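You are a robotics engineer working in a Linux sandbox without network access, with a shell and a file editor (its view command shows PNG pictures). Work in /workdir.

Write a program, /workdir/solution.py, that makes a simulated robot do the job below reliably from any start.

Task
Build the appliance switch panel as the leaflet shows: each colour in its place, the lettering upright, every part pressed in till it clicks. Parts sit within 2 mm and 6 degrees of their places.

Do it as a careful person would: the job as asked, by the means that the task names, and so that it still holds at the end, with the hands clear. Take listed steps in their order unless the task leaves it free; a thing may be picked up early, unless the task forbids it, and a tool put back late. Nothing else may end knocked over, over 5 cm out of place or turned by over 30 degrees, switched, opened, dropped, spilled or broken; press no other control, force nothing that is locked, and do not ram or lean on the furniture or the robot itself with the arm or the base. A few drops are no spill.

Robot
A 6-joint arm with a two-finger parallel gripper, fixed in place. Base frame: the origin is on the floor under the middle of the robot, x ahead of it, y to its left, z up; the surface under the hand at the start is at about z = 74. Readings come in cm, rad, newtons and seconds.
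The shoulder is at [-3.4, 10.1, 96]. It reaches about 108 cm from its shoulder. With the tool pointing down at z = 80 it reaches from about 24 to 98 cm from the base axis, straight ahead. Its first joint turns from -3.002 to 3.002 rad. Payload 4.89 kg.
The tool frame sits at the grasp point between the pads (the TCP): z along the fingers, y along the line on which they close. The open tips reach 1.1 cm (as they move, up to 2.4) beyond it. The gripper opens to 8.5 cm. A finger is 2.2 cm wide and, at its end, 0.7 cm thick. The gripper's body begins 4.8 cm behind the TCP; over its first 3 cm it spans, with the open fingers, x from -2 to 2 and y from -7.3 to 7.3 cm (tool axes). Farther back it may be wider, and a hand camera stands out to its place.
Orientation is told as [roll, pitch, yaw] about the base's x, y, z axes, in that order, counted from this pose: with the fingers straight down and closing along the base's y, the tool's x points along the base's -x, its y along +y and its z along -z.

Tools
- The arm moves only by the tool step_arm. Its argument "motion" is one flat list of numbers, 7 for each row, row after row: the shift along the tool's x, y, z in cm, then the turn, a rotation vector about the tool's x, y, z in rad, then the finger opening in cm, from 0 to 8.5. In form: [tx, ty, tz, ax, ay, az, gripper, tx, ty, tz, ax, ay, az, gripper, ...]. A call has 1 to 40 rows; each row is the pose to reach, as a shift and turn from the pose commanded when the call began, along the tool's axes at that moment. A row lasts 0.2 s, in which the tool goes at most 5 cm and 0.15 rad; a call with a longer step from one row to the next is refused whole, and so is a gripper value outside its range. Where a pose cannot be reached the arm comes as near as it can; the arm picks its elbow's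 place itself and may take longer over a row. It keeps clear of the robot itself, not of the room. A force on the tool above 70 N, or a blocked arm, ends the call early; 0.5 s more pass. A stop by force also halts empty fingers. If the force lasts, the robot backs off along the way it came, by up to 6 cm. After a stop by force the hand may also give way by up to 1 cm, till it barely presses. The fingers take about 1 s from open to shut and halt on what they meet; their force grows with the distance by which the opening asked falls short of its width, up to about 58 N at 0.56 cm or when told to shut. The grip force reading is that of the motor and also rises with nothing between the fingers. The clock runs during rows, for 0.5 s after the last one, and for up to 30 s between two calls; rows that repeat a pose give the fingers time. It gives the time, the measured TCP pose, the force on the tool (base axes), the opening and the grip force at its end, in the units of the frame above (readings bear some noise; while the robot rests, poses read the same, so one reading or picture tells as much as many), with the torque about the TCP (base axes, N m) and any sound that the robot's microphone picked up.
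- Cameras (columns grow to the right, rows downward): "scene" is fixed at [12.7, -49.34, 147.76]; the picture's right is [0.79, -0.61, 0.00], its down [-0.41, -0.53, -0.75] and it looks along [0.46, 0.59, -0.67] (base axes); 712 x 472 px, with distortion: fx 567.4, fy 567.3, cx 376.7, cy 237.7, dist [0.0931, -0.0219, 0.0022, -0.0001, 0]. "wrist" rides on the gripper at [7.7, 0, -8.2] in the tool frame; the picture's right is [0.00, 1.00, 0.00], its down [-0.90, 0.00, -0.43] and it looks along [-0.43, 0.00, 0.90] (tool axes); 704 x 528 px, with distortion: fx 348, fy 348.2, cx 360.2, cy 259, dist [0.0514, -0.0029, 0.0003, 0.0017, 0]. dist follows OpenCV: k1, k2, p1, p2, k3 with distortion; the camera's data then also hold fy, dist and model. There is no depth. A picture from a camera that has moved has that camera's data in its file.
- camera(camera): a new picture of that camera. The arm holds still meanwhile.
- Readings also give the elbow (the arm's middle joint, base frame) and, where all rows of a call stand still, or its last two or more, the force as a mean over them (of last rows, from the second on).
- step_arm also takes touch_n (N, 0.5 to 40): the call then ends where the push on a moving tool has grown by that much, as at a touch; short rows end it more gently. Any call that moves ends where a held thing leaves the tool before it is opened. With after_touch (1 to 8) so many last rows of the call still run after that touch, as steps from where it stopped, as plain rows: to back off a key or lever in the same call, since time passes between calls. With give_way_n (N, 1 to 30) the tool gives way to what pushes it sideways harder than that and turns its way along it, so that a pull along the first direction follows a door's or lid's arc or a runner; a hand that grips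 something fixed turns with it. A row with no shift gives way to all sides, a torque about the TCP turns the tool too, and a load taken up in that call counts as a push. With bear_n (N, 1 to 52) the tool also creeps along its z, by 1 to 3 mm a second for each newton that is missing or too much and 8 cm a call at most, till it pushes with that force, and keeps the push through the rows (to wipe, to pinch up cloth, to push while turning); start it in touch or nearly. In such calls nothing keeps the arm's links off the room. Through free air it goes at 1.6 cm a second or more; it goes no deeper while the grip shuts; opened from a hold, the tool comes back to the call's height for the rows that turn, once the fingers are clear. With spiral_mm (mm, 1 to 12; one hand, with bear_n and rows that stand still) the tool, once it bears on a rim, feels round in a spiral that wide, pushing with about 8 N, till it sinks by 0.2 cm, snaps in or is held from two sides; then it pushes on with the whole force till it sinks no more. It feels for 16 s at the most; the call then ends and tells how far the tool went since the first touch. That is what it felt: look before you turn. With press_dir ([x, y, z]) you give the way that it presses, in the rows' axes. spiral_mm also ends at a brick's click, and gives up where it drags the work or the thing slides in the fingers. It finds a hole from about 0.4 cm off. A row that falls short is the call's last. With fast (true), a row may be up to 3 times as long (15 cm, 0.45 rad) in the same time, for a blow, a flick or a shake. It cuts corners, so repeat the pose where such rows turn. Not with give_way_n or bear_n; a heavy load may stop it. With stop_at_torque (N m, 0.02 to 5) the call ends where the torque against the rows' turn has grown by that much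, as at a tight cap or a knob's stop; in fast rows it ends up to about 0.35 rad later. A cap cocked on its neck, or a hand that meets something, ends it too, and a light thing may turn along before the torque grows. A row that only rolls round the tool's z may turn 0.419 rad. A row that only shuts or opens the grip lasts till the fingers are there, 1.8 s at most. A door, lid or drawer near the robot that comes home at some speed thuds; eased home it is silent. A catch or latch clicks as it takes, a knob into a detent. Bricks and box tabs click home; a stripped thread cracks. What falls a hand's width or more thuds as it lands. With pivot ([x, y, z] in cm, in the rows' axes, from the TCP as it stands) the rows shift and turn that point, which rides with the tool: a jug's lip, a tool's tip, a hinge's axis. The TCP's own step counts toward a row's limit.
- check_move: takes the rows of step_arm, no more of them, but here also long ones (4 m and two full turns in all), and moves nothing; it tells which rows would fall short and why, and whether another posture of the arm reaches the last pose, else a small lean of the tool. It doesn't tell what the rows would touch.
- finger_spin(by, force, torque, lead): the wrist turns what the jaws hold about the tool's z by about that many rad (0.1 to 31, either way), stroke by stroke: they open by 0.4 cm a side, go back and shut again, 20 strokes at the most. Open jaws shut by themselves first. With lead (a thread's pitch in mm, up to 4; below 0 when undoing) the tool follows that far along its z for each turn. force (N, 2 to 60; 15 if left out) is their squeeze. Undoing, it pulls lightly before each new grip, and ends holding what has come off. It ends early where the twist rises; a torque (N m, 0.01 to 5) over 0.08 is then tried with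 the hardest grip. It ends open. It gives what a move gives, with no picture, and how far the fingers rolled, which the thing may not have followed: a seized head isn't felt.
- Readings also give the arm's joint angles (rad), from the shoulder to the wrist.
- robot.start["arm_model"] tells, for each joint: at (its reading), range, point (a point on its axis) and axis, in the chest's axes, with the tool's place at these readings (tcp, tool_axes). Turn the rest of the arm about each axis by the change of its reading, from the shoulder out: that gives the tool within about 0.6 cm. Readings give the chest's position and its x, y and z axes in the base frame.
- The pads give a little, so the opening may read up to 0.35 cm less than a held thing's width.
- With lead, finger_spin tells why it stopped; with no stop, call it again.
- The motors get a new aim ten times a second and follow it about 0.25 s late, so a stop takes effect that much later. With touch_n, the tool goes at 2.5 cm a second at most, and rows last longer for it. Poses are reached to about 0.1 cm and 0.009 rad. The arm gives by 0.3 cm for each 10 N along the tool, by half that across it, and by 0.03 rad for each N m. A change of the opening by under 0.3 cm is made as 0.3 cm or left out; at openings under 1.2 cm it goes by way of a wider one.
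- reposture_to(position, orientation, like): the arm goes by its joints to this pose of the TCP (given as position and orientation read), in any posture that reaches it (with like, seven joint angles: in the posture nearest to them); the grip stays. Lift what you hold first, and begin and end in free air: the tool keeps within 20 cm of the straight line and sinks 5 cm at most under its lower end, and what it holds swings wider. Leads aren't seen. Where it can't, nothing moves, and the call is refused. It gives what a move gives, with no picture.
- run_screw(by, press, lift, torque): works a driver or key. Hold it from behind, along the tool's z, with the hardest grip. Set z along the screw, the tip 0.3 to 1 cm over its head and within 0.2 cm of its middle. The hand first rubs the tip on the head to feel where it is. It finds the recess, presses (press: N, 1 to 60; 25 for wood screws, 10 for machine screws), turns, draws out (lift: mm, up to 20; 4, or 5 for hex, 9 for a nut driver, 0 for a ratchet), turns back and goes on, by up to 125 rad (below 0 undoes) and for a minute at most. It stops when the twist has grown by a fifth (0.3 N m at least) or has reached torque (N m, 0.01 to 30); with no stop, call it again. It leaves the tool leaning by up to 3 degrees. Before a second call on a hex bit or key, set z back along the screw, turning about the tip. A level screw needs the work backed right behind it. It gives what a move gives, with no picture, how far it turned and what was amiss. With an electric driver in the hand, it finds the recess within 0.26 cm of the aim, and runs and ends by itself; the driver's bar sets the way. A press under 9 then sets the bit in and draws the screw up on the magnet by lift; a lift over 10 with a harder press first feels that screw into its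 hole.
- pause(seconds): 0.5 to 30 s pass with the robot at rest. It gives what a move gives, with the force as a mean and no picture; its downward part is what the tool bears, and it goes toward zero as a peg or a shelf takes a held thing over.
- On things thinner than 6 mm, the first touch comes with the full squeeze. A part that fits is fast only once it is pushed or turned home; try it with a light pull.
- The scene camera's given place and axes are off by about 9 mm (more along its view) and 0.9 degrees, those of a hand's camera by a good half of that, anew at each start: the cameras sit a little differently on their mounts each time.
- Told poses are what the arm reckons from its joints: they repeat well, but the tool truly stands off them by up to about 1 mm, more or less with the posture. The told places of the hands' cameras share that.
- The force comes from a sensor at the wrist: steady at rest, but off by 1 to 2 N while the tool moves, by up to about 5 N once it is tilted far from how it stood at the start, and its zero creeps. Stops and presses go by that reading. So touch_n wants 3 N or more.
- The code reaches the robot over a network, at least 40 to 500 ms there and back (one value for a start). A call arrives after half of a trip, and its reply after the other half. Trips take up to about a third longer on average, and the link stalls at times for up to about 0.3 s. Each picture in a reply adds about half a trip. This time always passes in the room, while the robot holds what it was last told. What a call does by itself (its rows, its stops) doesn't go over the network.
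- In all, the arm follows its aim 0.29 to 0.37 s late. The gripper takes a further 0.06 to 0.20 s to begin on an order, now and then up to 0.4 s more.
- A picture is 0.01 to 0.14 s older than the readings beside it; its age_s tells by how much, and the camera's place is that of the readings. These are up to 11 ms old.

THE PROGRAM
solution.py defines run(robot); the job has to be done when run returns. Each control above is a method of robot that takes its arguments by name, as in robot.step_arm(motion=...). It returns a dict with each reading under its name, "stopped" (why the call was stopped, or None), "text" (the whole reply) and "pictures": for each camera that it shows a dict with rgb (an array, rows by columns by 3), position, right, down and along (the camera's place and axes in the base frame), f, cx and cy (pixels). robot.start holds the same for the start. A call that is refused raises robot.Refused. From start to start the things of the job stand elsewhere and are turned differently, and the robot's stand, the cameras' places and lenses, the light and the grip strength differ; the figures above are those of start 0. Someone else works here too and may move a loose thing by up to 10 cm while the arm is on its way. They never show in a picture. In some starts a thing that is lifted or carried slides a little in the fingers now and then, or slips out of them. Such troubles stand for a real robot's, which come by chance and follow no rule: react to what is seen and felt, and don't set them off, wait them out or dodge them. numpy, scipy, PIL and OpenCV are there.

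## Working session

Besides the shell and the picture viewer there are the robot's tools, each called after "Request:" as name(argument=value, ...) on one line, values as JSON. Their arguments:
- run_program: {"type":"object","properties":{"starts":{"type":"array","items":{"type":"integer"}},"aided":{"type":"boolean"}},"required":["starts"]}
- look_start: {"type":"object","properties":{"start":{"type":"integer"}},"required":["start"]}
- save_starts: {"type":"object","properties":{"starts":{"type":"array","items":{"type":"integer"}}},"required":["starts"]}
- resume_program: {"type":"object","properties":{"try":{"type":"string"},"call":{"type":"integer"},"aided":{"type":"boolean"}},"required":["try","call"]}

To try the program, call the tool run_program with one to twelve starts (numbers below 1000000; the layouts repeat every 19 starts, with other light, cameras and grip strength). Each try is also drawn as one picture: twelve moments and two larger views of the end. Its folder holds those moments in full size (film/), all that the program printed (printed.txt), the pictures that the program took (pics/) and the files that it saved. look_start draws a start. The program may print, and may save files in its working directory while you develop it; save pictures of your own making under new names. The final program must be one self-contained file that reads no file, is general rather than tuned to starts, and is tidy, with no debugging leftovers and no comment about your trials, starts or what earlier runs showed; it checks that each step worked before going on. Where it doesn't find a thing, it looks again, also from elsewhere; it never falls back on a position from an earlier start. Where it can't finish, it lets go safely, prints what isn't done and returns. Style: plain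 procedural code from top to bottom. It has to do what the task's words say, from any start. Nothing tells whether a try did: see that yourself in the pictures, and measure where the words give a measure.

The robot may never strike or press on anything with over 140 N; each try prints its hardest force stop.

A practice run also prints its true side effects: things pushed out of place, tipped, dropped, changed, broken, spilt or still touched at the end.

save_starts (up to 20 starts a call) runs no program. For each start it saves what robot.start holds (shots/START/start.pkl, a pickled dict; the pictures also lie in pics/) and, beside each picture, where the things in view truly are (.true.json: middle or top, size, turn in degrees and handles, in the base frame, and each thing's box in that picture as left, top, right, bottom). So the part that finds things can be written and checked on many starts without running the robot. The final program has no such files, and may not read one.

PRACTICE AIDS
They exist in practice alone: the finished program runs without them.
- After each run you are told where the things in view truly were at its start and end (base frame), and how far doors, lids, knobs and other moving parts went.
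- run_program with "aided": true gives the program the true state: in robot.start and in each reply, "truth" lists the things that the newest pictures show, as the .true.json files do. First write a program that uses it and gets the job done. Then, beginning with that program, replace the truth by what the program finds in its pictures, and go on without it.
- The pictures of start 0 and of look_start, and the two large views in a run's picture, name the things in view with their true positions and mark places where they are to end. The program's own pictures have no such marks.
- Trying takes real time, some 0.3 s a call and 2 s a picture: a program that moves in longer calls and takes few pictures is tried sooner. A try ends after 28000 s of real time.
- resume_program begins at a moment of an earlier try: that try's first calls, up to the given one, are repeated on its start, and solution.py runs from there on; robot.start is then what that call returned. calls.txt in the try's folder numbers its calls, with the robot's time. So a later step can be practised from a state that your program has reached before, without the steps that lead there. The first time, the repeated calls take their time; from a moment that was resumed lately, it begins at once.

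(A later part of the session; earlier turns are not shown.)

```bash
cd /workdir; cat src/a_math.py src/b_models.py src/c_arm.py src/d_camera.py
```

```text
from contextlib import suppress

import cv2
import numpy as np
from scipy.optimize import least_squares
from scipy.spatial import ConvexHull
from scipy.spatial.transform import Rotation

# Lengths are in cm, angles in rad, forces in N. A pose is a 4x4 matrix.
X, Y, Z = np.eye(3)
DOWN = np.diag([-1.0, 1.0, -1.0])
DEG = np.pi / 180
TABLE = 74.0
TRIES = 8

state = {}


class Stuck(Exception):
    """A step that cannot be carried out."""


# ---------------------------------------------------------------- geometry

def rot(vector):
    return cv2.Rodrigues(np.array(vector, float))[0]


def rotvec(R):
    return Rotation.from_matrix(R).as_rotvec()


def pose(p=(0, 0, 0), R=np.eye(3)):
    T = np.eye(4)
    T[:3, :3], T[:3, 3] = R, p
    return T


def inv(T):
    return pose(-T[:3, :3].T @ T[:3, 3], T[:3, :3].T)


def apply(T, points):
    return np.asarray(points) @ T[:3, :3].T + T[:3, 3]


def shifted(T, by):
    return pose(T[:3, 3] + by, T[:3, :3])


def spun(T, angle):
    """T turned about its own z."""
    return T @ pose(R=rot(Z * angle))


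def nudged(T, v):
    """T moved by v[:3] and turned about its own origin by v[3:], in base axes."""
    return pose(T[:3, 3] + v[:3], rot(v[3:]) @ T[:3, :3])


def difference(A, B):
    """The nudge that takes pose B to pose A."""
    return np.r_[A[:3, 3] - B[:3, 3], rotvec(A[:3, :3] @ B[:3, :3].T)]


def norm(v):
    return np.linalg.norm(v, axis=-1)


def unit(v):
    return v / np.maximum(norm(v), 1e-12)[..., None]


def wrap(angle):
    return (angle + np.pi) % (2 * np.pi) - np.pi


def lattice(*axes):
    return np.stack(np.meshgrid(*axes, indexing="ij"), -1).reshape(-1, len(axes)).astype(float)


# ---------------------------------------------------------------- the kit

def solid(colour, *levels, at=(0, 0)):
    """A convex solid, built up from levels (z, half length, half width) or (z, radius)."""
    circle = np.array([[np.cos(a), np.sin(a)] for a in np.arange(24) * 15 * DEG])
    square = np.array([[1, 1], [-1, 1], [-1, -1], [1, -1]])
    outline = square if len(levels[0]) == 3 else circle
    V = np.array([np.c_[outline * half + at, np.full(len(outline), z)] for z, *half in levels], float)
    W = np.roll(V, -1, 1)
    sides = unit(np.cross((W - V)[:-1], V[1:] - V[:-1]))
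    lid = np.tile(Z, (1, len(outline), 1))
    faces = np.concatenate([-lid, sides, lid])
    rings = np.stack([V, W, faces[:-1], faces[1:]], 2).reshape(-1, 4, 3)
    ribs = np.stack([V[:-1], V[1:], sides, np.roll(sides, 1, 1)], 2).reshape(-1, 4, 3)
    planes = np.c_[sides.reshape(-1, 3), (sides * V[:-1]).sum(-1).ravel()]
    return {
        "colour": colour,
        "corners": V.reshape(-1, 3),
        "edges": np.concatenate([rings, ribs]),
        "planes": np.vstack([planes, [0, 0, -1, -levels[0][0]], [0, 0, 1, levels[-1][0]]]),
    }


def brick(colour, x0, x1, y0, y1, z0, z1):
    half = abs(x1 - x0) / 2, abs(y1 - y0) / 2
    return solid(colour, (z0, *half), (z1, *half), at=((x0 + x1) / 2, (y0 + y1) / 2))


def contains(body, points, margin=0.0):
    return (points @ body["planes"][:, :3].T - body["planes"][:, 3] < margin).all(-1)


def shape(solids, gap=0.25):
    """Solids with samples (point, direction, both face normals) of the edges that can show."""
    samples = []
    for body in solids:
        rows = []
        for a, b, n1, n2 in body["edges"]:
            count = max(1, int(norm(b - a) / gap))
            rows += [(a + (b - a) * (i + 0.5) / count, unit(b - a), n1, n2) for i in range(count)]
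        rows = np.array(rows)
        aside = 0.03 * unit(rows[:, 2] - rows[:, 3])
        for other in solids:
            if other["colour"] == body["colour"]:
                keep = ~contains(other, rows[:, 0] + aside, -1e-3) & ~contains(other, rows[:, 0] - aside, -1e-3)
                rows, aside = rows[keep], aside[keep]
        samples.append(rows)
    return {"solids": solids, "samples": np.concatenate(samples),
            "corners": np.concatenate([body["corners"] for body in solids])}


def box_shape():
    solids = [brick("wood", -9, 9, -10, 10, 0, 1.2), brick("pale", -7.03, 7.03, -7.03, 7.03, 1.2, 1.5),
              brick("red", 5.84, 7.03, 5.84, 7.03, 4.7, 5.5)]
    for s, mark in ((1, "green"), (-1, "blue")):
        solids += [brick("pale", s * 7.03, s * 7.3, -7.3, 7.3, 1.2, 5.5),
                   brick("pale", -7.03, 7.03, s * 7.03, s * 7.3, 1.2, 5.5),
                   solid("hole", (1.48, 1.02), (1.505, 1.02), at=(-2, s * 2.4)),
                   solid(mark, (1.48, 0.34, 1.5), (1.52, 0.34, 1.5), at=(3, s * 2.8))]
        for t in (1, -1):
            solids += [brick("pale", s * 5.46, s * 7.03, t * 5.46, t * 7.03, 1.5, 4.7),
                       solid("pale", (1.5, 0.12, 2.08), (1.88, 0.12, 2.08), at=(3 + t * 0.8, s * 2.8)),
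                       solid("pale", (1.5, 0.92, 0.12), (1.88, 0.92, 0.12), at=(3, s * 2.8 + t * 2.2))]
    return shape(solids, 0.5)


def plate_solids(colour, half, bar, rail, end, thick, notch=0.0):
    """A square plate with two windows, one on each side of its middle bar."""
    return [brick(colour, -bar, bar, -end, end, 0, thick),
            brick(colour, -half, -rail, -end, end, 0, thick),
            brick(colour, rail, half, -end, end, 0, thick),
            brick(colour, -half, half, -half, -end, 0, thick),
            brick(colour, -half, 0, end, half, 0, thick),
            brick(colour, 0, half, end, half - notch, 0, thick),
            brick(colour, 0, half - notch, end, half, 0, thick)]


def module_shape(colour, top):
    """The lamp's end is +x, and z counts from the underside of the flange."""
    solids = [solid("dark", (-2.0, 1.65, 1.0), (-1.67, 1.8, 1.15), (0, 1.8, 1.15)),
              solid("dark", (0, 2.1, 1.21), (0.17, 2.1, 1.21)),
              solid(colour, (0.17, 1.5, 1.2), (1.15, 1.5, 1.2))]
    tops = {"rocker": solid(colour, (1.15, 1.11, 0.9), (1.4, 1.11, 0.9)),
            "spindle": solid("pale", (1.15, 0.3), (2.08, 0.3)),
            "pocket": solid("hole", (1.13, 1.1, 0.65), (1.155, 1.1, 0.65))}
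    return shape(solids + [tops[top]])


def block_shape(colour):
    screws = [solid("yellow", (1.38, 0.25), (1.405, 0.25), at=(0, y)) for y in (-1.35, -0.45, 0.45, 1.35)]
    return shape([solid(colour, (0, 0.5, 1.9), (0.25, 0.6, 2.0), (1.4, 0.6, 2.0)), *screws], 0.12)


BOX = box_shape()
BOX_FLOOR = shape([body for body in BOX["solids"] if body["colour"] in ("hole", "green", "blue")])
LEAFLET_FOOT = shape([brick("pale", 0, 3, -21, 21, 0, 0.1), brick("table", -3, 0, -24, 24, 0, 0.1),
                      brick("table", 0, 3, 21, 24, 0, 0.1), brick("table", 0, 3, -24, -21, 0, 0.1)], 2)
SHAPES = {
    "box": BOX,
    "stand": shape([brick("wood", -6.3, 6.3, -8.2, 8.2, 0, 1.0)], 2),
    "leaflet": shape([brick("pale", 0.55 * z, 20, -21.5, 21.5, z, z + 2) for z in range(0, 28, 2)], 9),
    "grommet": shape([solid("dark", (0, 0.78), (0.4, 0.98), (0.81, 1.0)),
                      solid("dark", (0.81, 1.25), (1.72, 1.25), (2.03, 0.9))], 0.12),
    "earth block": block_shape("green"),
    "neutral block": block_shape("blue"),
    "frame": shape(plate_solids("pale", 6.95, 1.26, 4.95, 5.01, 0.8, notch=1.23)
                   + [brick("red", 5.8, 6.8, 3.57, 5.6, 0.78, 0.81)], 0.5),
    "oven": module_shape("red", "rocker"),
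    "hob": module_shape("orange", "rocker"),
    "fridge": module_shape("blue", "rocker"),
    "dishwasher": module_shape("green", "rocker"),
    "dimmer": module_shape("pale", "spindle"),
    "fan": module_shape("pale", "spindle"),
    "microwave": module_shape("yellow", "rocker"),
    "fuse": module_shape("brown", "pocket"),
    "cover": shape(plate_solids("pale", 7.5, 1.53, 4.69, 5.14, 0.8), 0.5),
    "knob": shape([solid("dark", (0, 1.05), (1.32, 1.05), (1.4, 0.9))], 0.12),
    "carrier": shape([solid("red", (0, 0.93, 0.45), (0.31, 1.06, 0.6), (1.15, 1.06, 0.6)),
                      solid("red", (1.15, 1.2, 0.8), (1.33, 1.2, 0.8), (1.88, 1.115, 0.73))], 0.12),
}
PLATES = ("frame", "cover")
MODULES = ("oven", "hob", "fridge", "dishwasher", "dimmer", "fan", "microwave", "fuse")
ROCKERS = ("oven", "hob", "fridge", "dishwasher", "microwave")
ROUND = ("grommet", "knob")
SMALL = MODULES + ROUND + ("earth block", "neutral block", "carrier")

# The leaflet's steps: each part with its place in the box's frame.
STEPS = [
    ("grommet", (-2, 2.4, 0.7)), ("grommet", (-2, -2.4, 0.7)),
    ("earth block", (3, 2.8, 1.5)), ("neutral block", (3, -2.8, 1.5)),
    ("frame", (0, 0, 4.7)),
    *[(name, (3.12 if i < 4 else -3.1, 3.8 - 2.533 * (i % 4), 5.5)) for i, name in enumerate(MODULES)],
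    ("cover", (0, 0, 5.67)),
    ("knob", (-3.1, 3.8, 6.76)), ("knob", (-3.1, 1.27, 6.76)),
    ("carrier", (-3.1, -3.8, 5.65)),
]

# How a part is held for fitting, across its x: the width there and the point between the fingertips.
# Then heights over its place: where it is lined up, where it would meet the rim of its seat, and
# below which it is inside that seat.
FITTING = {
    "grommet": {"width": 2.5, "tips": (0, 0, 1.05), "hover": 3.0, "rim": 0.8, "inside": 0.55},
    "earth block": {"width": 1.2, "tips": (0, 0, 0.62), "hover": 2.5, "rim": 0.4, "inside": 0.26},
    "neutral block": {"width": 1.2, "tips": (0, 0, 0.62), "hover": 2.5, "rim": 0.4, "inside": 0.26},
    "frame": {"width": 3.52, "tips": (0, 0, 0.17), "hover": 2.2, "rim": 0.8, "inside": 0.36},
    **dict.fromkeys(MODULES, {"width": 3.0, "tips": (0, 0, 0.35), "hover": 4.8, "rim": 2.0, "inside": 1.78}),
    "cover": {"width": 3.06, "tips": (0, -0.4, 0.3), "hover": 2.9, "rim": 1.0, "inside": 0.33},
    "knob": {"width": 2.1, "tips": (0, 0, 0.5), "hover": 2.2, "rim": 0.85, "inside": 0.55},
    "carrier": {"width": 2.38, "tips": (0, 0, 1.2), "hover": 3.2, "rim": 1.0, "inside": 0.9},
}


# ---------------------------------------------------------------- the arm

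def read_arm_model(start):
    model = start["arm_model"]
    chest = pose(start["chest position"], np.array(start["chest axes"]).T)
    used = [i for i, axis in enumerate(model["axis"]) if any(axis)]
    state["arm"] = {
        "at": np.array(model["at"])[used],
        "range": np.array(model["range"])[used],
        "points": apply(chest, np.array(model["point"])[used]),
        "axes": unit(np.array(model["axis"])[used] @ chest[:3, :3].T),
        "tool": reported_pose(start),
    }


def forward(q):
    """The tool's pose, and each joint's point and axis, at joint angles q."""
    arm, T, points, axes = state["arm"], np.eye(4), [], []
    for turn, point, axis in zip(q - arm["at"], arm["points"], arm["axes"]):
        points.append(T[:3, :3] @ point + T[:3, 3])
        axes.append(T[:3, :3] @ axis)
        R = rot(axis * turn)
        T = T @ pose(point - R @ point, R)
    return T @ arm["tool"], np.array(points), np.array(axes)


def bearing(p):
    offset = p - state["arm"]["points"][0]
    return np.arctan2(offset[1], offset[0])


def lean_and_yaw(T):
    """The tool's lean (a level rotation vector) and its yaw, unwrapped about the wrist's middle."""
    axis = np.cross(-Z, T[:3, 2])
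    lean = unit(axis) * np.arctan2(norm(axis), -T[2, 2])
    R = rot(-lean) @ T[:3, :3] @ DOWN
    middle = bearing(T[:3, 3]) - 0.25
    return np.r_[lean[:2], middle + wrap(np.arctan2(R[1, 0], R[0, 0]) - middle)]


def joints_for(T):
    """Joint angles for a tool pose in the present posture, or None if out of easy reach."""
    arm = state["arm"]
    q = arm["at"].copy()
    q[0] += bearing(T[:3, 3]) - bearing(arm["tool"][:3, 3])
    q[5] += q[0] - arm["at"][0] - lean_and_yaw(T)[2] + lean_and_yaw(arm["tool"])[2]
    for _ in range(25):
        now, points, axes = forward(q)
        error = difference(T, now)
        if norm(error[:3]) < 0.05 and norm(error[3:]) < 0.002:
            low, high = arm["range"].T
            free = (q > low + 0.12).all() and (q < high - 0.12).all()
            return q if free and q[2] > 0.25 and np.sin(q[4]) > 0.35 else None
        J = np.c_[np.cross(axes, now[:3, 3] - points), 30 * axes].T
        step = np.linalg.solve(J.T @ J + 0.5 * np.eye(6), J.T @ (error * [1, 1, 1, 30, 30, 30]))
        q = q + step / max(1, np.abs(step).max() / 0.4)
    return None


def reported_pose(reply):
    return pose(reply["position"], Rotation.from_euler("xyz", reply["orientation"]).as_matrix() @ DOWN)


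def between(A, B, step, turn=0.13):
    """Evenly spaced poses from A (left out) to B."""
    a, b = lean_and_yaw(A), lean_and_yaw(B)
    way = B[:3, 3] - A[:3, 3]
    count = max(1, int(np.ceil(max(norm(way) / step, norm(b - a) / turn))))
    poses = []
    for share in np.arange(1, count + 1) / count:
        c = a + (b - a) * share
        poses.append(pose(A[:3, 3] + way * share, rot([c[0], c[1], 0]) @ rot(Z * c[2]) @ DOWN))
    return poses


def move(*targets, opening=None, step=4.0, **options):
    """Takes the tool through the target poses; returns False if it was stopped on the way."""
    if opening is not None:
        state["opening"] = float(np.clip(opening, 0, 8.5))
    rows = []
    for target in targets:
        rows += between(rows[-1] if rows else state["aim"], target, step)
    for first in range(0, len(rows), 40):
        part, origin = rows[first:first + 40], state["aim"]
        motion = []
        for row in part:
            local = inv(origin) @ row
            motion += [*local[:3, 3], *rotvec(local[:3, :3]), state["opening"]]
        reply = state["robot"].step_arm(motion=[float(v) for v in motion], **options)
        state.update(reply=reply, tool=reported_pose(reply), aim=part[-1])
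        heard = str(reply.get("heard", ""))
        state["clicked"] |= "snap" in heard or "click" in heard
        state["latched"] += heard.count("snap") - heard.count("pop")
        if reply["stopped"] or "bear_n" in options:
            state["aim"] = state["tool"]
            return not reply["stopped"]
    return True


def true_up():
    """Goes on from the measured pose if that has drifted from the aim by more than the joints' play."""
    drift = difference(state["aim"], state["tool"])
    if norm(drift[:3]) > 0.1 or norm(drift[3:]) > 0.012:
        state["aim"] = state["tool"]


# ---------------------------------------------------------------- the hand camera

def finger_reach(opening):
    """How far the fingertips stand beyond the TCP."""
    return np.sqrt(33.06 - (opening / 2 - 0.55) ** 2) - 3.3


def finger_outlines(opening):
    """Corners of convex pieces that hold the fingers and their links, in the tool frame."""
    inner, tip = opening / 2, finger_reach(opening)
    pieces = []
    for side in (1, -1):
        pad = lattice([-1.12, 1.12], [inner, inner + 0.8], [tip - 3.9, tip])
        back = lattice([-0.85, 0.85], [inner + 0.7, inner + 1.5], [tip - 4.5, tip - 0.2])
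        link = np.vstack([lattice([-1.5, 1.5], [inner, inner + 2.2], [tip - 3.7]),
                          lattice([-1.9, 1.9], [inner - 0.3, inner + 3.3], [tip - 4.8]),
                          lattice([-2, 2], [0.5, 7.4], [-6.5])])
        pieces += [piece * [1, side, 1] for piece in (pad, back, link)]
    return pieces + [lattice([-2, 2], [-4, 4], [-7, -4.8])]


def camera_pose(view, skew):
    return view["told"] @ pose(skew[:3], rot(skew[3:]))


def project(view, points):
    """Pixels of points that are given in the camera's frame."""
    depth = np.maximum(points[..., 2], 0.5)
    x, y = points[..., 0] / depth, points[..., 1] / depth
    k1, k2, p1, p2, k3 = view["dist"]
    r = np.minimum(x * x + y * y, 4)
    s = 1 + r * (k1 + r * (k2 + r * k3))
    return np.stack([view["cx"] + view["f"] * (x * s + 2 * p1 * x * y + p2 * (r + 2 * x * x)),
                     view["cy"] + view["fy"] * (y * s + p1 * (r + 2 * y * y) + 2 * p2 * x * y)], -1)


def pixels(view, points):
    return project(view, apply(inv(view["eye"]), points))


def on_level(view, uv, height):
    """Where the rays of these pixels meet a level plane."""
    K = np.array([[view["f"], 0, view["cx"]], [0, view["fy"], view["cy"]], [0, 0, 1]])
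    flat = cv2.undistortPoints(np.array(uv, float).reshape(-1, 1, 2), K, np.array(view["dist"]))[:, 0]
    eye = view["eye"]
    rays = np.c_[flat, np.ones(len(flat))] @ eye[:3, :3].T
    return eye[:3, 3] + rays * ((height - eye[2, 3]) / np.minimum(rays[:, 2], -1e-3))[:, None]


def paint(canvas, uv, value=1):
    hull = cv2.convexHull(np.round(np.clip(uv, -2000, 2000) * 16).astype(np.int32))
    cv2.fillConvexPoly(canvas, hull, value, cv2.LINE_8, 4)


def block_out(view, outlines, margin=3):
    """The same view, with the convex pieces given by their corners left out of account."""
    mask = np.zeros(view["free"].shape, np.uint8)
    eye = inv(view["eye"])
    for corners in outlines:
        local = apply(eye, corners)
        if local[:, 2].max() > 1:
            paint(mask, project(view, local))
    mask = cv2.dilate(mask, np.ones((2 * margin + 1,) * 2, np.uint8))
    return {**view, "free": view["free"] & (mask == 0)}


def make_view(picture, opening):
    view = dict(picture)
    view["told"] = pose(picture["position"], np.c_[picture["right"], picture["down"], picture["along"]])
    view["tool"] = view["told"] @ inv(state["mount"])
    view["eye"] = camera_pose(view, state["skew"])
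    view["image"] = cv2.GaussianBlur(np.asarray(picture["rgb"], np.float32), (0, 0), 0.8)
    view["free"] = np.ones(view["image"].shape[:2], bool)
    margin = 3 if state["skew"].any() else 20
    return block_out(view, [apply(view["tool"], piece) for piece in finger_outlines(opening)], margin)


def sample(image, uv):
    grid = uv.reshape(len(uv), -1, 2).astype(np.float32)
    values = cv2.remap(image, grid, None, cv2.INTER_LINEAR, borderMode=cv2.BORDER_REPLICATE)
    return values.reshape(*uv.shape[:-1], *image.shape[2:])


def in_picture(view, uv, border=5):
    height, width = view["free"].shape
    seen = (uv > border).all(-1) & (uv < [width - 1 - border, height - 1 - border]).all(-1)
    column, row = np.round(uv[seen]).astype(int).T
    seen[seen] = view["free"][row, column]
    return seen


# ---------------------------------------------------------------- fitting shapes to edges

def hidden(solids, points, eye):
    """Which points a solid hides from the eye."""
    out = np.zeros(len(points), bool)
    for body in solids:
        normals, offsets = body["planes"][:, :3], body["planes"][:, 3]
        rate = (eye - points) @ normals.T + 1e-9
        t = (offsets - 0.015 - points @ normals.T) / rate
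        out |= np.where(rate < 0, t, 0).max(1) < np.where(rate > 0, t, 1).min(1)
    return out


def visible_edges(view, model, M):
    """Edge samples in sight, with pixels and normals; M takes the model into the camera's frame."""
    E, eye = model["samples"], inv(M)[:3, 3]
    a, b = (E[:, 2:] * (eye - E[:, :1])).sum(-1).T
    E = E[(a * b < 0) | ((a > 0) & ((E[:, 2] * E[:, 3]).sum(1) < 0.85))]
    E = E[in_picture(view, project(view, apply(M, E[:, 0])))]
    E = E[~hidden(model["solids"], E[:, 0], eye)]
    uv = project(view, apply(M, E[:, 0]))
    along = unit(project(view, apply(M, E[:, 0] + 0.01 * E[:, 1])) - uv)
    return E, uv, along[:, ::-1] * [-1, 1]


def find_edges(view, uv, normals, reach):
    """The offset to the likeliest edge along each normal, and a weight for it."""
    if not len(uv):
        return np.zeros(0), np.zeros(0)
    steps = np.arange(-2 * reach - 1.5, 2 * reach + 1.6, 0.5)
    line = uv[:, None] + steps[:, None] * normals[:, None]
    along = (normals[:, ::-1] * [1, -1])[:, None]
    profile = sum(sample(view["image"], line + k * along) for k in (-1, 0, 1)) / 3
    slope = norm(profile[:, 2:] - profile[:, :-2])
    a, b, c, steps = slope[:, :-2], slope[:, 1:-1], slope[:, 2:], steps[2:-2]
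    merit = np.where((b >= a) & (b > c), np.sqrt(b) * np.exp(-0.5 * (steps / reach) ** 2), 0)
    best = np.arange(len(uv)), merit.argmax(1)
    offsets = steps[best[1]] + 0.25 * (a - c)[best] / np.minimum((a - 2 * b + c)[best], -1e-6)
    return offsets, np.where(merit[best] > 0, np.clip((b[best] - 2) / 12, 0, 1), 0)


def best_shift(view, model, T, span, depths=(0,)):
    """T moved by up to span cm across the line of sight, and by one of the depths along it,
    to where its edges match best."""
    eye = view["eye"]
    best = 0, T
    for depth in depths:
        trial = shifted(T, depth * unit(T[:3, 3] - eye[:3, 3]))
        edges, uv, normals = visible_edges(view, model, inv(eye) @ trial)
        if len(uv) < 10:
            continue
        scale = view["f"] / apply(inv(eye) @ trial, edges[:, 0])[:, 2].mean()
        steps = np.arange(-np.ceil(span * scale), np.ceil(span * scale) + 1)
        shifts = lattice(steps, steps)
        thin = slice(None, None, 1 + len(uv) // 200)
        at, across = uv[thin, None] + shifts, normals[thin, None]
        slope = norm(sample(view["image"], at + across) - sample(view["image"], at - across))
        merit = np.sqrt(np.minimum(slope, 60)).mean(0)
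        if merit.max() > best[0]:
            best = merit.max(), shifted(trial, eye[:3, :2] @ shifts[merit.argmax()] / scale)
    return best[1]


def fit(pairs, place, spread, reaches):
    """Adjusts a vector v so that, for each (view, model) of pairs, the model at place(v) in the
    camera's frame lies on the view's edges. spread is the expected size of v's entries.
    Returns v and the share of edge points that were matched."""
    spread = np.array(spread, float)
    v = np.zeros(len(spread))
    for reach in reaches:
        found = []
        for (view, model), M in zip(pairs, place(v)):
            edges, uv, normals = visible_edges(view, model, M)
            offsets, weights = find_edges(view, uv, normals, reach)
            found.append((view, edges[:, 0], uv + offsets[:, None] * normals, normals, weights))
        weights = np.concatenate([row[4] for row in found])
        if weights.sum() < 8:
            return v, 0.0

        def misses(v):
            return np.concatenate([((project(view, apply(M, points)) - goal) * normals).sum(1)
                                   for (view, points, goal, normals, _), M in zip(found, place(v))])

        miss = misses(v)
        J = np.stack([misses(v + step) - miss for step in np.diag(spread) * 0.01], 1) / 0.01
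        u = np.zeros(len(v))
        for _ in range(4):
            w = weights / (1 + ((miss + J @ u) / (0.4 * reach)) ** 2)
            u = -np.linalg.solve(J.T * w @ J + 4 * np.eye(len(v)), J.T * w @ miss + 4 * v / spread)
        v = v + u * spread
    return v, float(np.mean((np.abs(miss + J @ u) < 1) & (weights > 0.15)))


def fit_pose(views, model, T, spread, reaches=(3, 2, 1.5, 1, 1)):
    """The model's pose near T that matches the views' edges, and how well it does."""
    eyes = [inv(view["eye"]) for view in views]
    v, match = fit([(view, model) for view in views], lambda v: [eye @ nudged(T, v) for eye in eyes],
                   spread, reaches)
    return nudged(T, v), match


def fit_in_hand(view, model, T, spread):
    """The same for a pose in the tool frame."""
    tool = inv(view["eye"]) @ view["tool"]
    v, match = fit([(view, model)], lambda v: [tool @ nudged(T, v)], spread, (4, 3, 2, 1.5, 1, 1))
    return nudged(T, v), match


def as_seen(view, model, T):
    """A model of just those edges that show clearly, each moved to where the view has it."""
    M = inv(view["eye"]) @ T
    edges, uv, normals = visible_edges(view, model, M)
    offsets, weights = find_edges(view, uv, normals, 2)
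    depths = apply(M, edges[:, 0])[:, 2]
    edges[:, 0] += (normals * (offsets * depths / view["f"])[:, None]) @ M[:2, :3]
    return {"solids": [], "samples": edges[weights > 0.25]}


def calibrate(views, box):
    """Finds the camera's offset on its mount and the box's pose; returns the pose and its match."""
    spread = np.array([0.6, 0.6, 0.8, 0.01, 0.01, 0.01, 1, 1, 0.03, 0.0003, 0.0003, 0.03])

    def place(v):
        return [inv(camera_pose(view, state["skew"] + v[:6])) @ nudged(box, v[6:]) for view in views]

    for model, span in ((BOX_FLOOR, 2.7), (BOX_FLOOR, 0.8), (BOX, 0.4)):
        views = [{**view, "eye": camera_pose(view, state["skew"])} for view in views]
        depths = np.linspace(-span, span, 7)
        seen = [inv(view["eye"]) @ best_shift(view, model, box, span, depths) for view in views]

        def misses(v):
            rows = [(M - S)[:3, 3] / [0.05, 0.05, 0.2] for M, S in zip(place(v), seen)]
            return np.r_[np.ravel(rows), v / spread]

        v = least_squares(misses, np.zeros(12), x_scale=spread, loss="soft_l1").x
        state["skew"], box = state["skew"] + v[:6], nudged(box, v[6:])
    v, match = fit([(view, BOX) for view in views], place, spread, (4, 3, 2, 2, 1.5, 1, 1, 1))
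    state["skew"] = state["skew"] + v[:6]
    return nudged(box, v[6:]), match
```

```bash
cd /workdir; cat src/e_find.py src/f_clear.py
```

```text
# ---------------------------------------------------------------- finding things

# Colours in log space: hue in degrees, strength and its spread, spread across the hue,
# and lightness against the table nearby with its spread.
COLOURS = {
    "table": (49, 0.35, 0.06, 0.02, -0.03, 0.18),
    "dark": (30, 0.03, 0.09, 0.04, -0.85, 0.26),
    "pale": (45, 0.0, 0.08, 0.035, 0.28, 0.3),
    "wood": (60, 0.21, 0.04, 0.02, 0.12, 0.15),
    "hole": (45, 0.32, 0.12, 0.06, -0.8, 0.45),
    "brown": (34, 0.36, 0.11, 0.035, -0.15, 0.28),
    "red": (6, 0.85, 0.22, 0.08, 0.15, 0.28),
    "orange": (51, 0.87, 0.22, 0.09, 0.28, 0.25),
    "yellow": (83, 1.05, 0.3, 0.07, 0.3, 0.25),
    "green": (137, 0.6, 0.16, 0.14, -0.1, 0.3),
    "blue": (237, 0.55, 0.16, 0.08, 0.05, 0.3),
}


def hue_axes(colour):
    return rot(Z * COLOURS[colour][0] * DEG)[:2, :2].astype(np.float32)


TABLE_CHROMA = hue_axes("table")[:, 0] * COLOURS["table"][1]


def chroma_and_light(image):
    logs = np.log(image + 8)
    return logs[..., :2] - logs[..., 1:], logs.max(-1)


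def colour_cast(view):
    """The camera's tint, from the bare table that fills most of the view."""
    chroma = chroma_and_light(view["image"])[0][view["free"]][::7]
    usual = np.median(chroma, 0)
    for _ in range(3):
        usual = np.median(chroma[norm(chroma - usual) < 0.1], 0)
    return usual - TABLE_CHROMA


def colour_evidence(view):
    """For each colour a map that is positive where a pixel has it and is not bare table."""
    chroma, light = chroma_and_light(view["image"])
    chroma = chroma - state["cast"]
    bare = ((norm(chroma - TABLE_CHROMA) < 0.12) & view["free"]).astype(np.float32)
    sums = cv2.resize(np.dstack([light * bare, bare]), None, fx=1 / 8, fy=1 / 8, interpolation=cv2.INTER_AREA)
    sums = cv2.GaussianBlur(sums, (0, 0), 5) + 0.02 * sums.mean((0, 1)) + np.float32([5e-4, 1e-4])
    light = light - cv2.resize(sums[..., 0] / sums[..., 1], bare.shape[::-1])
    glaring = view["image"].min(-1) > 228
    chroma[glaring], light[glaring] = 0, np.maximum(light[glaring], 0.5)
    costs = {}
    for colour, (_, strength, along, across, lightness, spread) in COLOURS.items():
        turned = cv2.transform(chroma, hue_axes(colour).T)
        costs[colour] = 0.5 * (((turned[..., 0] - strength) / along) ** 2 + (turned[..., 1] / across) ** 2
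                               + ((light - lightness) / spread) ** 2)
    bar = np.minimum(costs["table"] - 1, 4.5)
    evidence = {colour: np.clip(bar - cost, -2.5, 3.5) for colour, cost in costs.items()}
    return {**evidence, "table": np.clip(4.5 - costs["table"], -2.5, 3.5), "light": light}


def middle(model):
    return (model["corners"].min(0) + model["corners"].max(0)) / 2


def radius(model):
    return norm(model["corners"] - middle(model)).max()


def standing(model, R):
    """The model's pose when it is turned by R and touches z = 0, over the origin."""
    return pose(-R @ middle(model) * [1, 1, 0] - Z * (model["corners"] @ R[2]).min(), R)


def resting(model, up):
    """The model's pose at rest on z = 0, with its axis 'up' on top."""
    faces = ConvexHull(model["corners"] - middle(model)).equations
    under = faces[np.argmax(faces[:, :3] @ up / faces[:, 3])]
    return standing(model, Rotation.align_vectors([-Z], [under[:3]])[0].as_matrix())


def turned_about(T, point, angle):
    return pose(point, rot(Z * angle)) @ shifted(T, -point)


def window(view, centre, half, cells):
    """The evidence within half cm of a point, resampled to so many cells for each cm."""
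    uv = pixels(view, centre)
    zoom = cells * apply(inv(view["eye"]), centre)[2] / view["f"]
    size = 2 * int(half * cells * 1.25) + 1
    corner = uv - (size // 2) / zoom
    warp = np.c_[zoom * np.eye(2), -zoom * corner]
    maps = {colour: cv2.warpAffine(values * view["free"], warp, (size, size)) for colour, values in view["evidence"].items()}
    return {"view": view, "maps": maps, "corner": corner, "zoom": zoom, "cells": cells}


def stamp(maps, model, uv, eye_height):
    """Slides a model's silhouette, given by its corners' pixels about a centre, over evidence maps.
    Returns the best score and the centre's pixel there."""
    half = min(int(np.abs(uv).max()) + 4, (min(maps["table"].shape) - 1) // 2)
    labels = np.zeros((2 * half + 1,) * 2, np.uint8)
    pieces = np.split(uv + half, np.cumsum([len(body["corners"]) for body in model["solids"]])[:-1])
    colours = list(dict.fromkeys(body["colour"] for body in model["solids"]))
    for body, piece in sorted(zip(model["solids"], pieces),
                              key=lambda pair: -np.abs(pair[0]["corners"][[0, -1], 2] - eye_height).min()):
        paint(labels, piece, 1 + colours.index(body["colour"]))
    rim = (cv2.dilate(labels, np.ones((7, 7), np.uint8)) > 0) & (labels == 0)
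    scores = 0
    for index, colour in enumerate(colours, 1):
        inside = (labels == index).astype(np.float32)
        kernel = inside - rim * np.float32(0.5 * inside.sum() / max(1, (labels > 0).sum()))
        scores = scores + cv2.matchTemplate(maps[colour], kernel, cv2.TM_CCORR)
    _, score, _, place = cv2.minMaxLoc(scores)
    return score, np.array(place) + half


def correlate(patch, model, T):
    """The best score for the model, turned as in T, anywhere in a window, and its pose there."""
    view, centre = patch["view"], apply(T, middle(model))
    uv = pixels(view, np.vstack([centre, apply(T, model["corners"])]))
    eye_height = apply(inv(T), view["eye"][:3, 3])[2]
    score, place = stamp(patch["maps"], model, (uv[1:] - uv[0]) * patch["zoom"], eye_height)
    found = on_level(view, [place / patch["zoom"] + patch["corner"]], centre[2])[0]
    return score / patch["cells"] ** 2, shifted(T, found - centre)


def plan_view(views, centre, half, colours, cell=0.35):
    """The views' mean evidence on a level grid about centre; rows run along y, columns along x."""
    steps = np.arange(-half, half, cell)
    grid = centre + np.dstack([*np.meshgrid(steps, steps), np.zeros((len(steps),) * 2)])
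    sums, count = dict.fromkeys(colours, 0), 0.01
    for view in views:
        uv = pixels(view, grid)
        seen = in_picture(view, uv).astype(np.float32)
        count = count + seen
        for colour in colours:
            sums[colour] = sums[colour] + sample(view["evidence"][colour], uv) * seen
    return grid, {colour: sums[colour] / count for colour in colours}


def search_flat(views, model, centre, span, turns=(-180, 180)):
    """The pose of a large, flat thing whose marked face is level with centre, within span cm of it."""
    colours = {"table"} | {body["colour"] for body in model["solids"]}
    grid, maps = plan_view(views, centre, span + radius(model) + 2, colours)
    cell = grid[0, 1, 0] - grid[0, 0, 0]

    def trial(degrees):
        R = rot(Z * degrees * DEG)
        score, (column, row) = stamp(maps, model, (model["corners"] @ R.T)[:, :2] / cell, 100)
        return score, degrees, pose(grid[row, column] * [1, 1, 0] + Z * TABLE, R)

    rough = max(map(trial, np.arange(*turns, 6)), key=lambda option: option[0])[1]
    return max(map(trial, rough + np.arange(-4, 5)), key=lambda option: option[0])[2]


def find_plate(views, name, centre, span):
    """The frame or the cover, on its stand or on the table."""
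    model = SHAPES[name]
    T = search_flat(views, model, centre * [1, 1, 0] + Z * (TABLE + 1.8), span, (-180, 180) if name == "frame" else (-90, 90))
    view = max(views, key=lambda view: share_in_sight(view, name, shifted(T, Z)))
    T = best_shift(view, model, shifted(T, Z), 0.6, np.arange(-0.9, 2, 0.3))
    T, match = fit_pose([view], model, T, [0.3, 0.3, 0.3, 0.08, 0.08, 0.03], (5, 4, 3, 3, 2, 2, 1.5, 1, 1))
    return {"name": name, "pose": T, "match": match, "sight": share_in_sight(view, name, T)}


def search(view, names, centre, span):
    """The likeliest of the named things, at rest within span cm of centre."""
    size = max(radius(SHAPES[name]) for name in names)
    patch = window(view, centre, size + span + 0.5, 20 / size)
    level = pose([*centre[:2], state["box"][2, 3]])
    trials = []
    for name in names:
        for index, (rest, turns) in enumerate(RESTS[name]):
            score, T = max((correlate(patch, SHAPES[name], level @ pose(R=rot(Z * yaw)) @ rest)
                            for yaw in np.arange(0, turns, 15) * DEG), key=lambda option: option[0])
            odds = 1 if index == 0 else 0.8
            trials.append((score * odds, odds, name, T))
    found = []
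    for _, odds, name, T in sorted(trials, key=lambda trial: -trial[0])[:4]:
        model = SHAPES[name]
        centre = apply(T, middle(model))
        patch = window(view, centre, size + 1, 30 / size)
        score, T = max((correlate(patch, model, turned_about(T, centre, yaw * DEG)) for yaw in range(-9, 10, 3)),
                       key=lambda option: option[0])
        T, match = fit_pose([view], model, T, [0.3, 0.3, 0.01, 0.02, 0.02, 0.1])
        area = (silhouette(view, name, T) & view["free"]).sum() * (patch["zoom"] / patch["cells"]) ** 2
        found.append({"name": name, "pose": T, "match": match, "rank": score * odds * (1 + match),
                      "real": score > 1.3 * max(area, 1) and match > (0.35 if odds == 1 else 0.55),
                      "sight": share_in_sight(view, name, T)})
    return max(found, key=lambda thing: thing["rank"])


def crossing(starts, ends):
    """The point nearest to some lines, and its mean distance from them."""
    ways = unit(ends - starts)
    across = np.eye(3) - ways[:, :, None] * ways[:, None]
    point = np.linalg.solve(across.sum(0) + 0.002 * np.eye(3), (across @ starts[..., None]).sum(0)[:, 0] + 0.002 * ends.mean(0))
    return point, norm((across @ (point - starts)[..., None])[..., 0]).mean()


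def search_freely(views, name, centre, span):
    """The named thing, turned any way, within span cm of a point that several views show."""
    model, size, random = SHAPES[name], radius(SHAPES[name]), np.random.default_rng(0)
    patches = [window(view, centre, size + span + 0.5, (30 if name in PLATES else 16) / size) for view in views]
    eyes = np.array([view["eye"][:3, 3] for view in views])

    def trial(point, R):
        scores, poses = zip(*(correlate(patch, model, pose(point - R @ middle(model), R)) for patch in patches))
        point, miss = crossing(eyes, np.array([apply(T, middle(model)) for T in poses]))
        return np.mean(scores) / (1 + (miss / 0.4) ** 2), point, R

    turns = Rotation.from_quat(random.normal(size=(20000, 4))).as_matrix()
    turns = turns[turns[:, 2, 2] > (0.75 if name in PLATES else -1)][:1200]
    found = []
    for best in sorted((trial(centre, R) for R in turns), key=lambda option: -option[0])[:14]:
        for spread in np.linspace(8, 2, 30) * DEG:
            best = max(best, trial(best[1], rot(random.normal(0, spread, 3)) @ best[2]), key=lambda option: option[0])
        score, point, R = best
        T, match = fit_pose(views, model, pose(point - R @ middle(model), R), [0.4, 0.4, 0.6, 0.15, 0.15, 0.15],
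                            (5, 4, 3, 3, 2, 1.5, 1, 1))
        found.append({"name": name, "pose": T, "match": match, "rank": match * max(score, 0) ** 0.3,
                      "sight": max(share_in_sight(view, name, T) for view in views)})
    return max(found, key=lambda thing: thing["rank"])


def outlines(name, T):
    return [apply(T, body["corners"]) for body in SHAPES[name]["solids"]]


def silhouette(view, name, T):
    mask = np.zeros(view["free"].shape, np.uint8)
    for corners in outlines(name, T):
        paint(mask, pixels(view, corners))
    return mask > 0


def share_in_sight(view, name, T):
    return in_picture(view, pixels(view, apply(T, SHAPES[name]["samples"][:, 0]))).mean()


def head_lightness(view, T):
    """How light the upper face of a module's head is, against the table."""
    points = lattice(np.linspace(-1, 1, 6), np.linspace(-1, 1, 6), np.linspace(-1, 1, 6)) * 0.7
    up = np.argmax(np.abs(T[2, :3]))
    points[:, up] = np.sign(T[2, up])
    uv = pixels(view, apply(T, points * [1.5, 1.2, 0.49] + Z * 0.66))
    return np.median(sample(view["evidence"]["light"], uv))


def peaks(density):
    """The pixels at which a map is high and highest, from the highest down."""
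    rows, columns = np.nonzero((density == cv2.dilate(density, np.ones((9, 9)))) & (density > 0.3))
    return sorted(zip(columns, rows), key=lambda at: -density[at[::-1]])


def in_reach(point):
    return 30 < norm((point - state["arm"]["points"][0])[:2]) < 106 and point[0] > 24


def small_parts(view, centre, reach):
    """The small parts that a view shows on the table within reach cm of centre.
    A module that lies on its head hides its colour and is taken for the one that is wanted."""
    vivid = np.max([view["evidence"][colour] for colour in set(TINTS.values())], 0) > 1
    scale = view["f"] / norm(view["eye"][:3, 3] - centre)
    wanted, parts = "dimmer" if state["wanted"] == "fan" else state["wanted"], []
    for column, row in peaks(cv2.GaussianBlur((vivid & view["free"]).astype(np.float32), (0, 0), 0.6 * scale)):
        seed = on_level(view, [(column, row)], TABLE + 1.2)[0]
        if norm((seed - centre)[:2]) > reach or not in_reach(seed) or not view["free"][row, column]:
            continue
        amount = {colour: (values > 1).sum() / 16 for colour, values in window(view, seed, 3.5, 4)["maps"].items()}
        names = [name for name in SMALL if name not in MODULES and amount[TINTS[name]] > 1]
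        if amount["dark"] + amount["hole"] > 1.5:
            names += [name for name in MODULES if name != "fan" and (amount[TINTS[name]] > 0.4 or name == wanted)]
        if not names or amount["table"] < 10:
            continue
        part = search(view, names, seed, 1.5)
        if part["real"]:
            view = block_out(view, outlines(part["name"], part["pose"]), 1)
            if part["name"] in MODULES and wanted in MODULES and part["pose"][2, 2] < -0.7:
                part["name"] = state["wanted"]
            elif part["name"] == "dimmer":
                part["lights"] = [head_lightness(view, part["pose"])]
            parts.append(part)
    return parts


TINTS = {name: SHAPES[name]["solids"][2 if name in MODULES else 0]["colour"] for name in SMALL + PLATES}
ALIKE = {"wood": ["wood", "pale", "brown"], "hole": ["hole", "dark", "brown"], "dark": ["dark", "hole"],
         "red": ["red", "orange", "brown"], "orange": ["orange", "red", "yellow", "brown"]}


def rests(name):
    """Ways to lie on the table, each with the turn in degrees after which it looks the same."""
    side = rot(Z * 7.5 * DEG) @ X
    if name in MODULES:
        ways = (-Y, 360), (Z, 180), (X, 360), (-Z, 180)
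    elif name == "carrier":
        ways = (Z, 180), (Y, 360), (X, 360), (-Z, 180)
    elif name == "grommet":
        ways = (Z, 1), (side, 360), (side + 0.5 * Z, 360), (-Z, 1)
    elif name == "knob":
        ways = (Z, 1), (side, 180)
    else:
        ways = (Z, 180), (X, 180), (-X, 180), (-Z, 180)
    return [(resting(SHAPES[name], up), turns) for up, turns in ways]


RESTS = {name: rests(name) for name in SMALL}


# ---------------------------------------------------------------- keeping clear

def hand_balls(opening):
    """Rows (x, y, z, radius) that cover the hand, in the tool frame."""
    inner, heights = opening / 2, finger_reach(opening) - np.arange(0, 4, 0.75)
    finger = np.vstack([lattice([-1.1, -0.4, 0.4, 1.1], [inner, inner + 0.75], heights, [0]),
                        lattice([-0.8, 0, 0.8], [inner + 1.45], heights - 0.2, [0]),
                        [[0, inner + 1.4, heights[0] - 5.4, 1.9], [0, 5.3, -7, 2], [0, 2, -7, 2.2]]])
    body = lattice([0], [0], [-11, -15, -19], [4.3])
    others = [[8.2, 0, -8.8, 2.6], [4.5, 0, -9, 2.6], [-4.6, 0, -8.3, 2.6], [0, 0, -24, 6.5]]
    return np.vstack([finger, finger * [1, -1, 1, 1], body, others])


def obstacles(but=None):
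    """A box around each solid of each known thing: inverse poses and half sizes."""
    frames, halves = [], []
    for thing in state["fixed"] + state["loose"]:
        if thing is not but:
            for body in SHAPES[thing["name"]]["solids"]:
                frames.append(inv(thing["pose"] @ pose(middle(body))))
                halves.append(np.ptp(body["corners"], axis=0) / 2)
    return np.reshape(frames, (-1, 4, 4)), np.reshape(halves, (-1, 1, 3))


def distances(points, blocks):
    """From each point to the nearest obstacle."""
    frames, halves = blocks
    outside = np.abs(points @ frames[:, :3, :3].transpose(0, 2, 1) + frames[:, None, :3, 3]) - halves
    return (norm(np.maximum(outside, 0)) + np.minimum(outside.max(-1), 0)).min(0, initial=99)


def clearance(T, opening, blocks, load=()):
    """The least gap from arm, hand and load (points in the tool frame) to an obstacle, and to the table."""
    q = joints_for(T)
    if q is None:
        return -9, -9
    hand, joints = hand_balls(opening), forward(q)[1]
    arm = np.vstack([joints[4], np.linspace(joints[3], joints[2], 5)])
    points = np.vstack([apply(T, hand[:, :3]), arm, apply(T, np.reshape(load, (-1, 3)))])
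    radii = np.r_[hand[:, 3], np.full(len(arm), 7), np.zeros(len(load))]
    return (distances(points, blocks) - radii).min(), (points[:, 2] - radii).min() - TABLE


def load_points():
    if state["held"] is None:
        return ()
    points = SHAPES[state["held"]["name"]]["samples"][:, 0]
    return apply(state["held"]["pose"], points[::1 + len(points) // 100])


def raised(T, height):
    return shifted(T, Z * max(0, height - T[2, 3]))


def route(target, opening):
    """The corners of a low, free way to the target that rises and sinks only straight up and down."""
    start, blocks, load = state["aim"], obstacles(), load_points()
    axis = state["arm"]["points"][0]
    for height in min(start[2, 3], target[2, 3]) + np.array([0, 2, 4, 6, 9, 12, 16, 21, 27]):
        A, B = raised(start, height), raised(target, height)
        halfway = between(A, B, 5)
        halfway = halfway[(len(halfway) - 1) // 2]
        outward = unit((halfway[:3, 3] - axis) * [1, 1, 0])
        for corners in ([A, B], [A, shifted(halfway, 12 * outward), B], [A, shifted(halfway, -12 * outward), B]):
            rows = [T for a, b in zip(corners, corners[1:]) for T in between(a, b, 2)]
            gaps = (clearance(T, opening, blocks, load) for T in rows[len(rows) // 2:] + rows[:len(rows) // 2])
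            if all(gap > 1 and height_gap > 4.3 for gap, height_gap in gaps):
                return corners
    raise Stuck("no free way")


def go(*targets, **options):
    if not move(*targets, **options):
        raise Stuck(state["reply"]["stopped"])


def travel(target, opening=None):
    """Goes to a pose in free air."""
    true_up()
    corners = route(target, max(state["reply"]["width"], opening or 0))
    if corners[0][2, 3] > state["aim"][2, 3] + 0.1 and opening not in (None, state["opening"]):
        go(corners[0])
    go(*corners, target, target, opening=opening)


def rise(by):
    """Straight up, or as nearly so as the arm reaches."""
    inward = -unit((state["tool"][:3, 3] - state["arm"]["points"][0]) * [1, 1, 0])
    ends = [shifted(state["aim"], Z * by + inward * back) for back in (0, 0.5, 1, 2)]
    go(next((T for T in ends if joints_for(T) is not None), ends[-1]), step=2)
```

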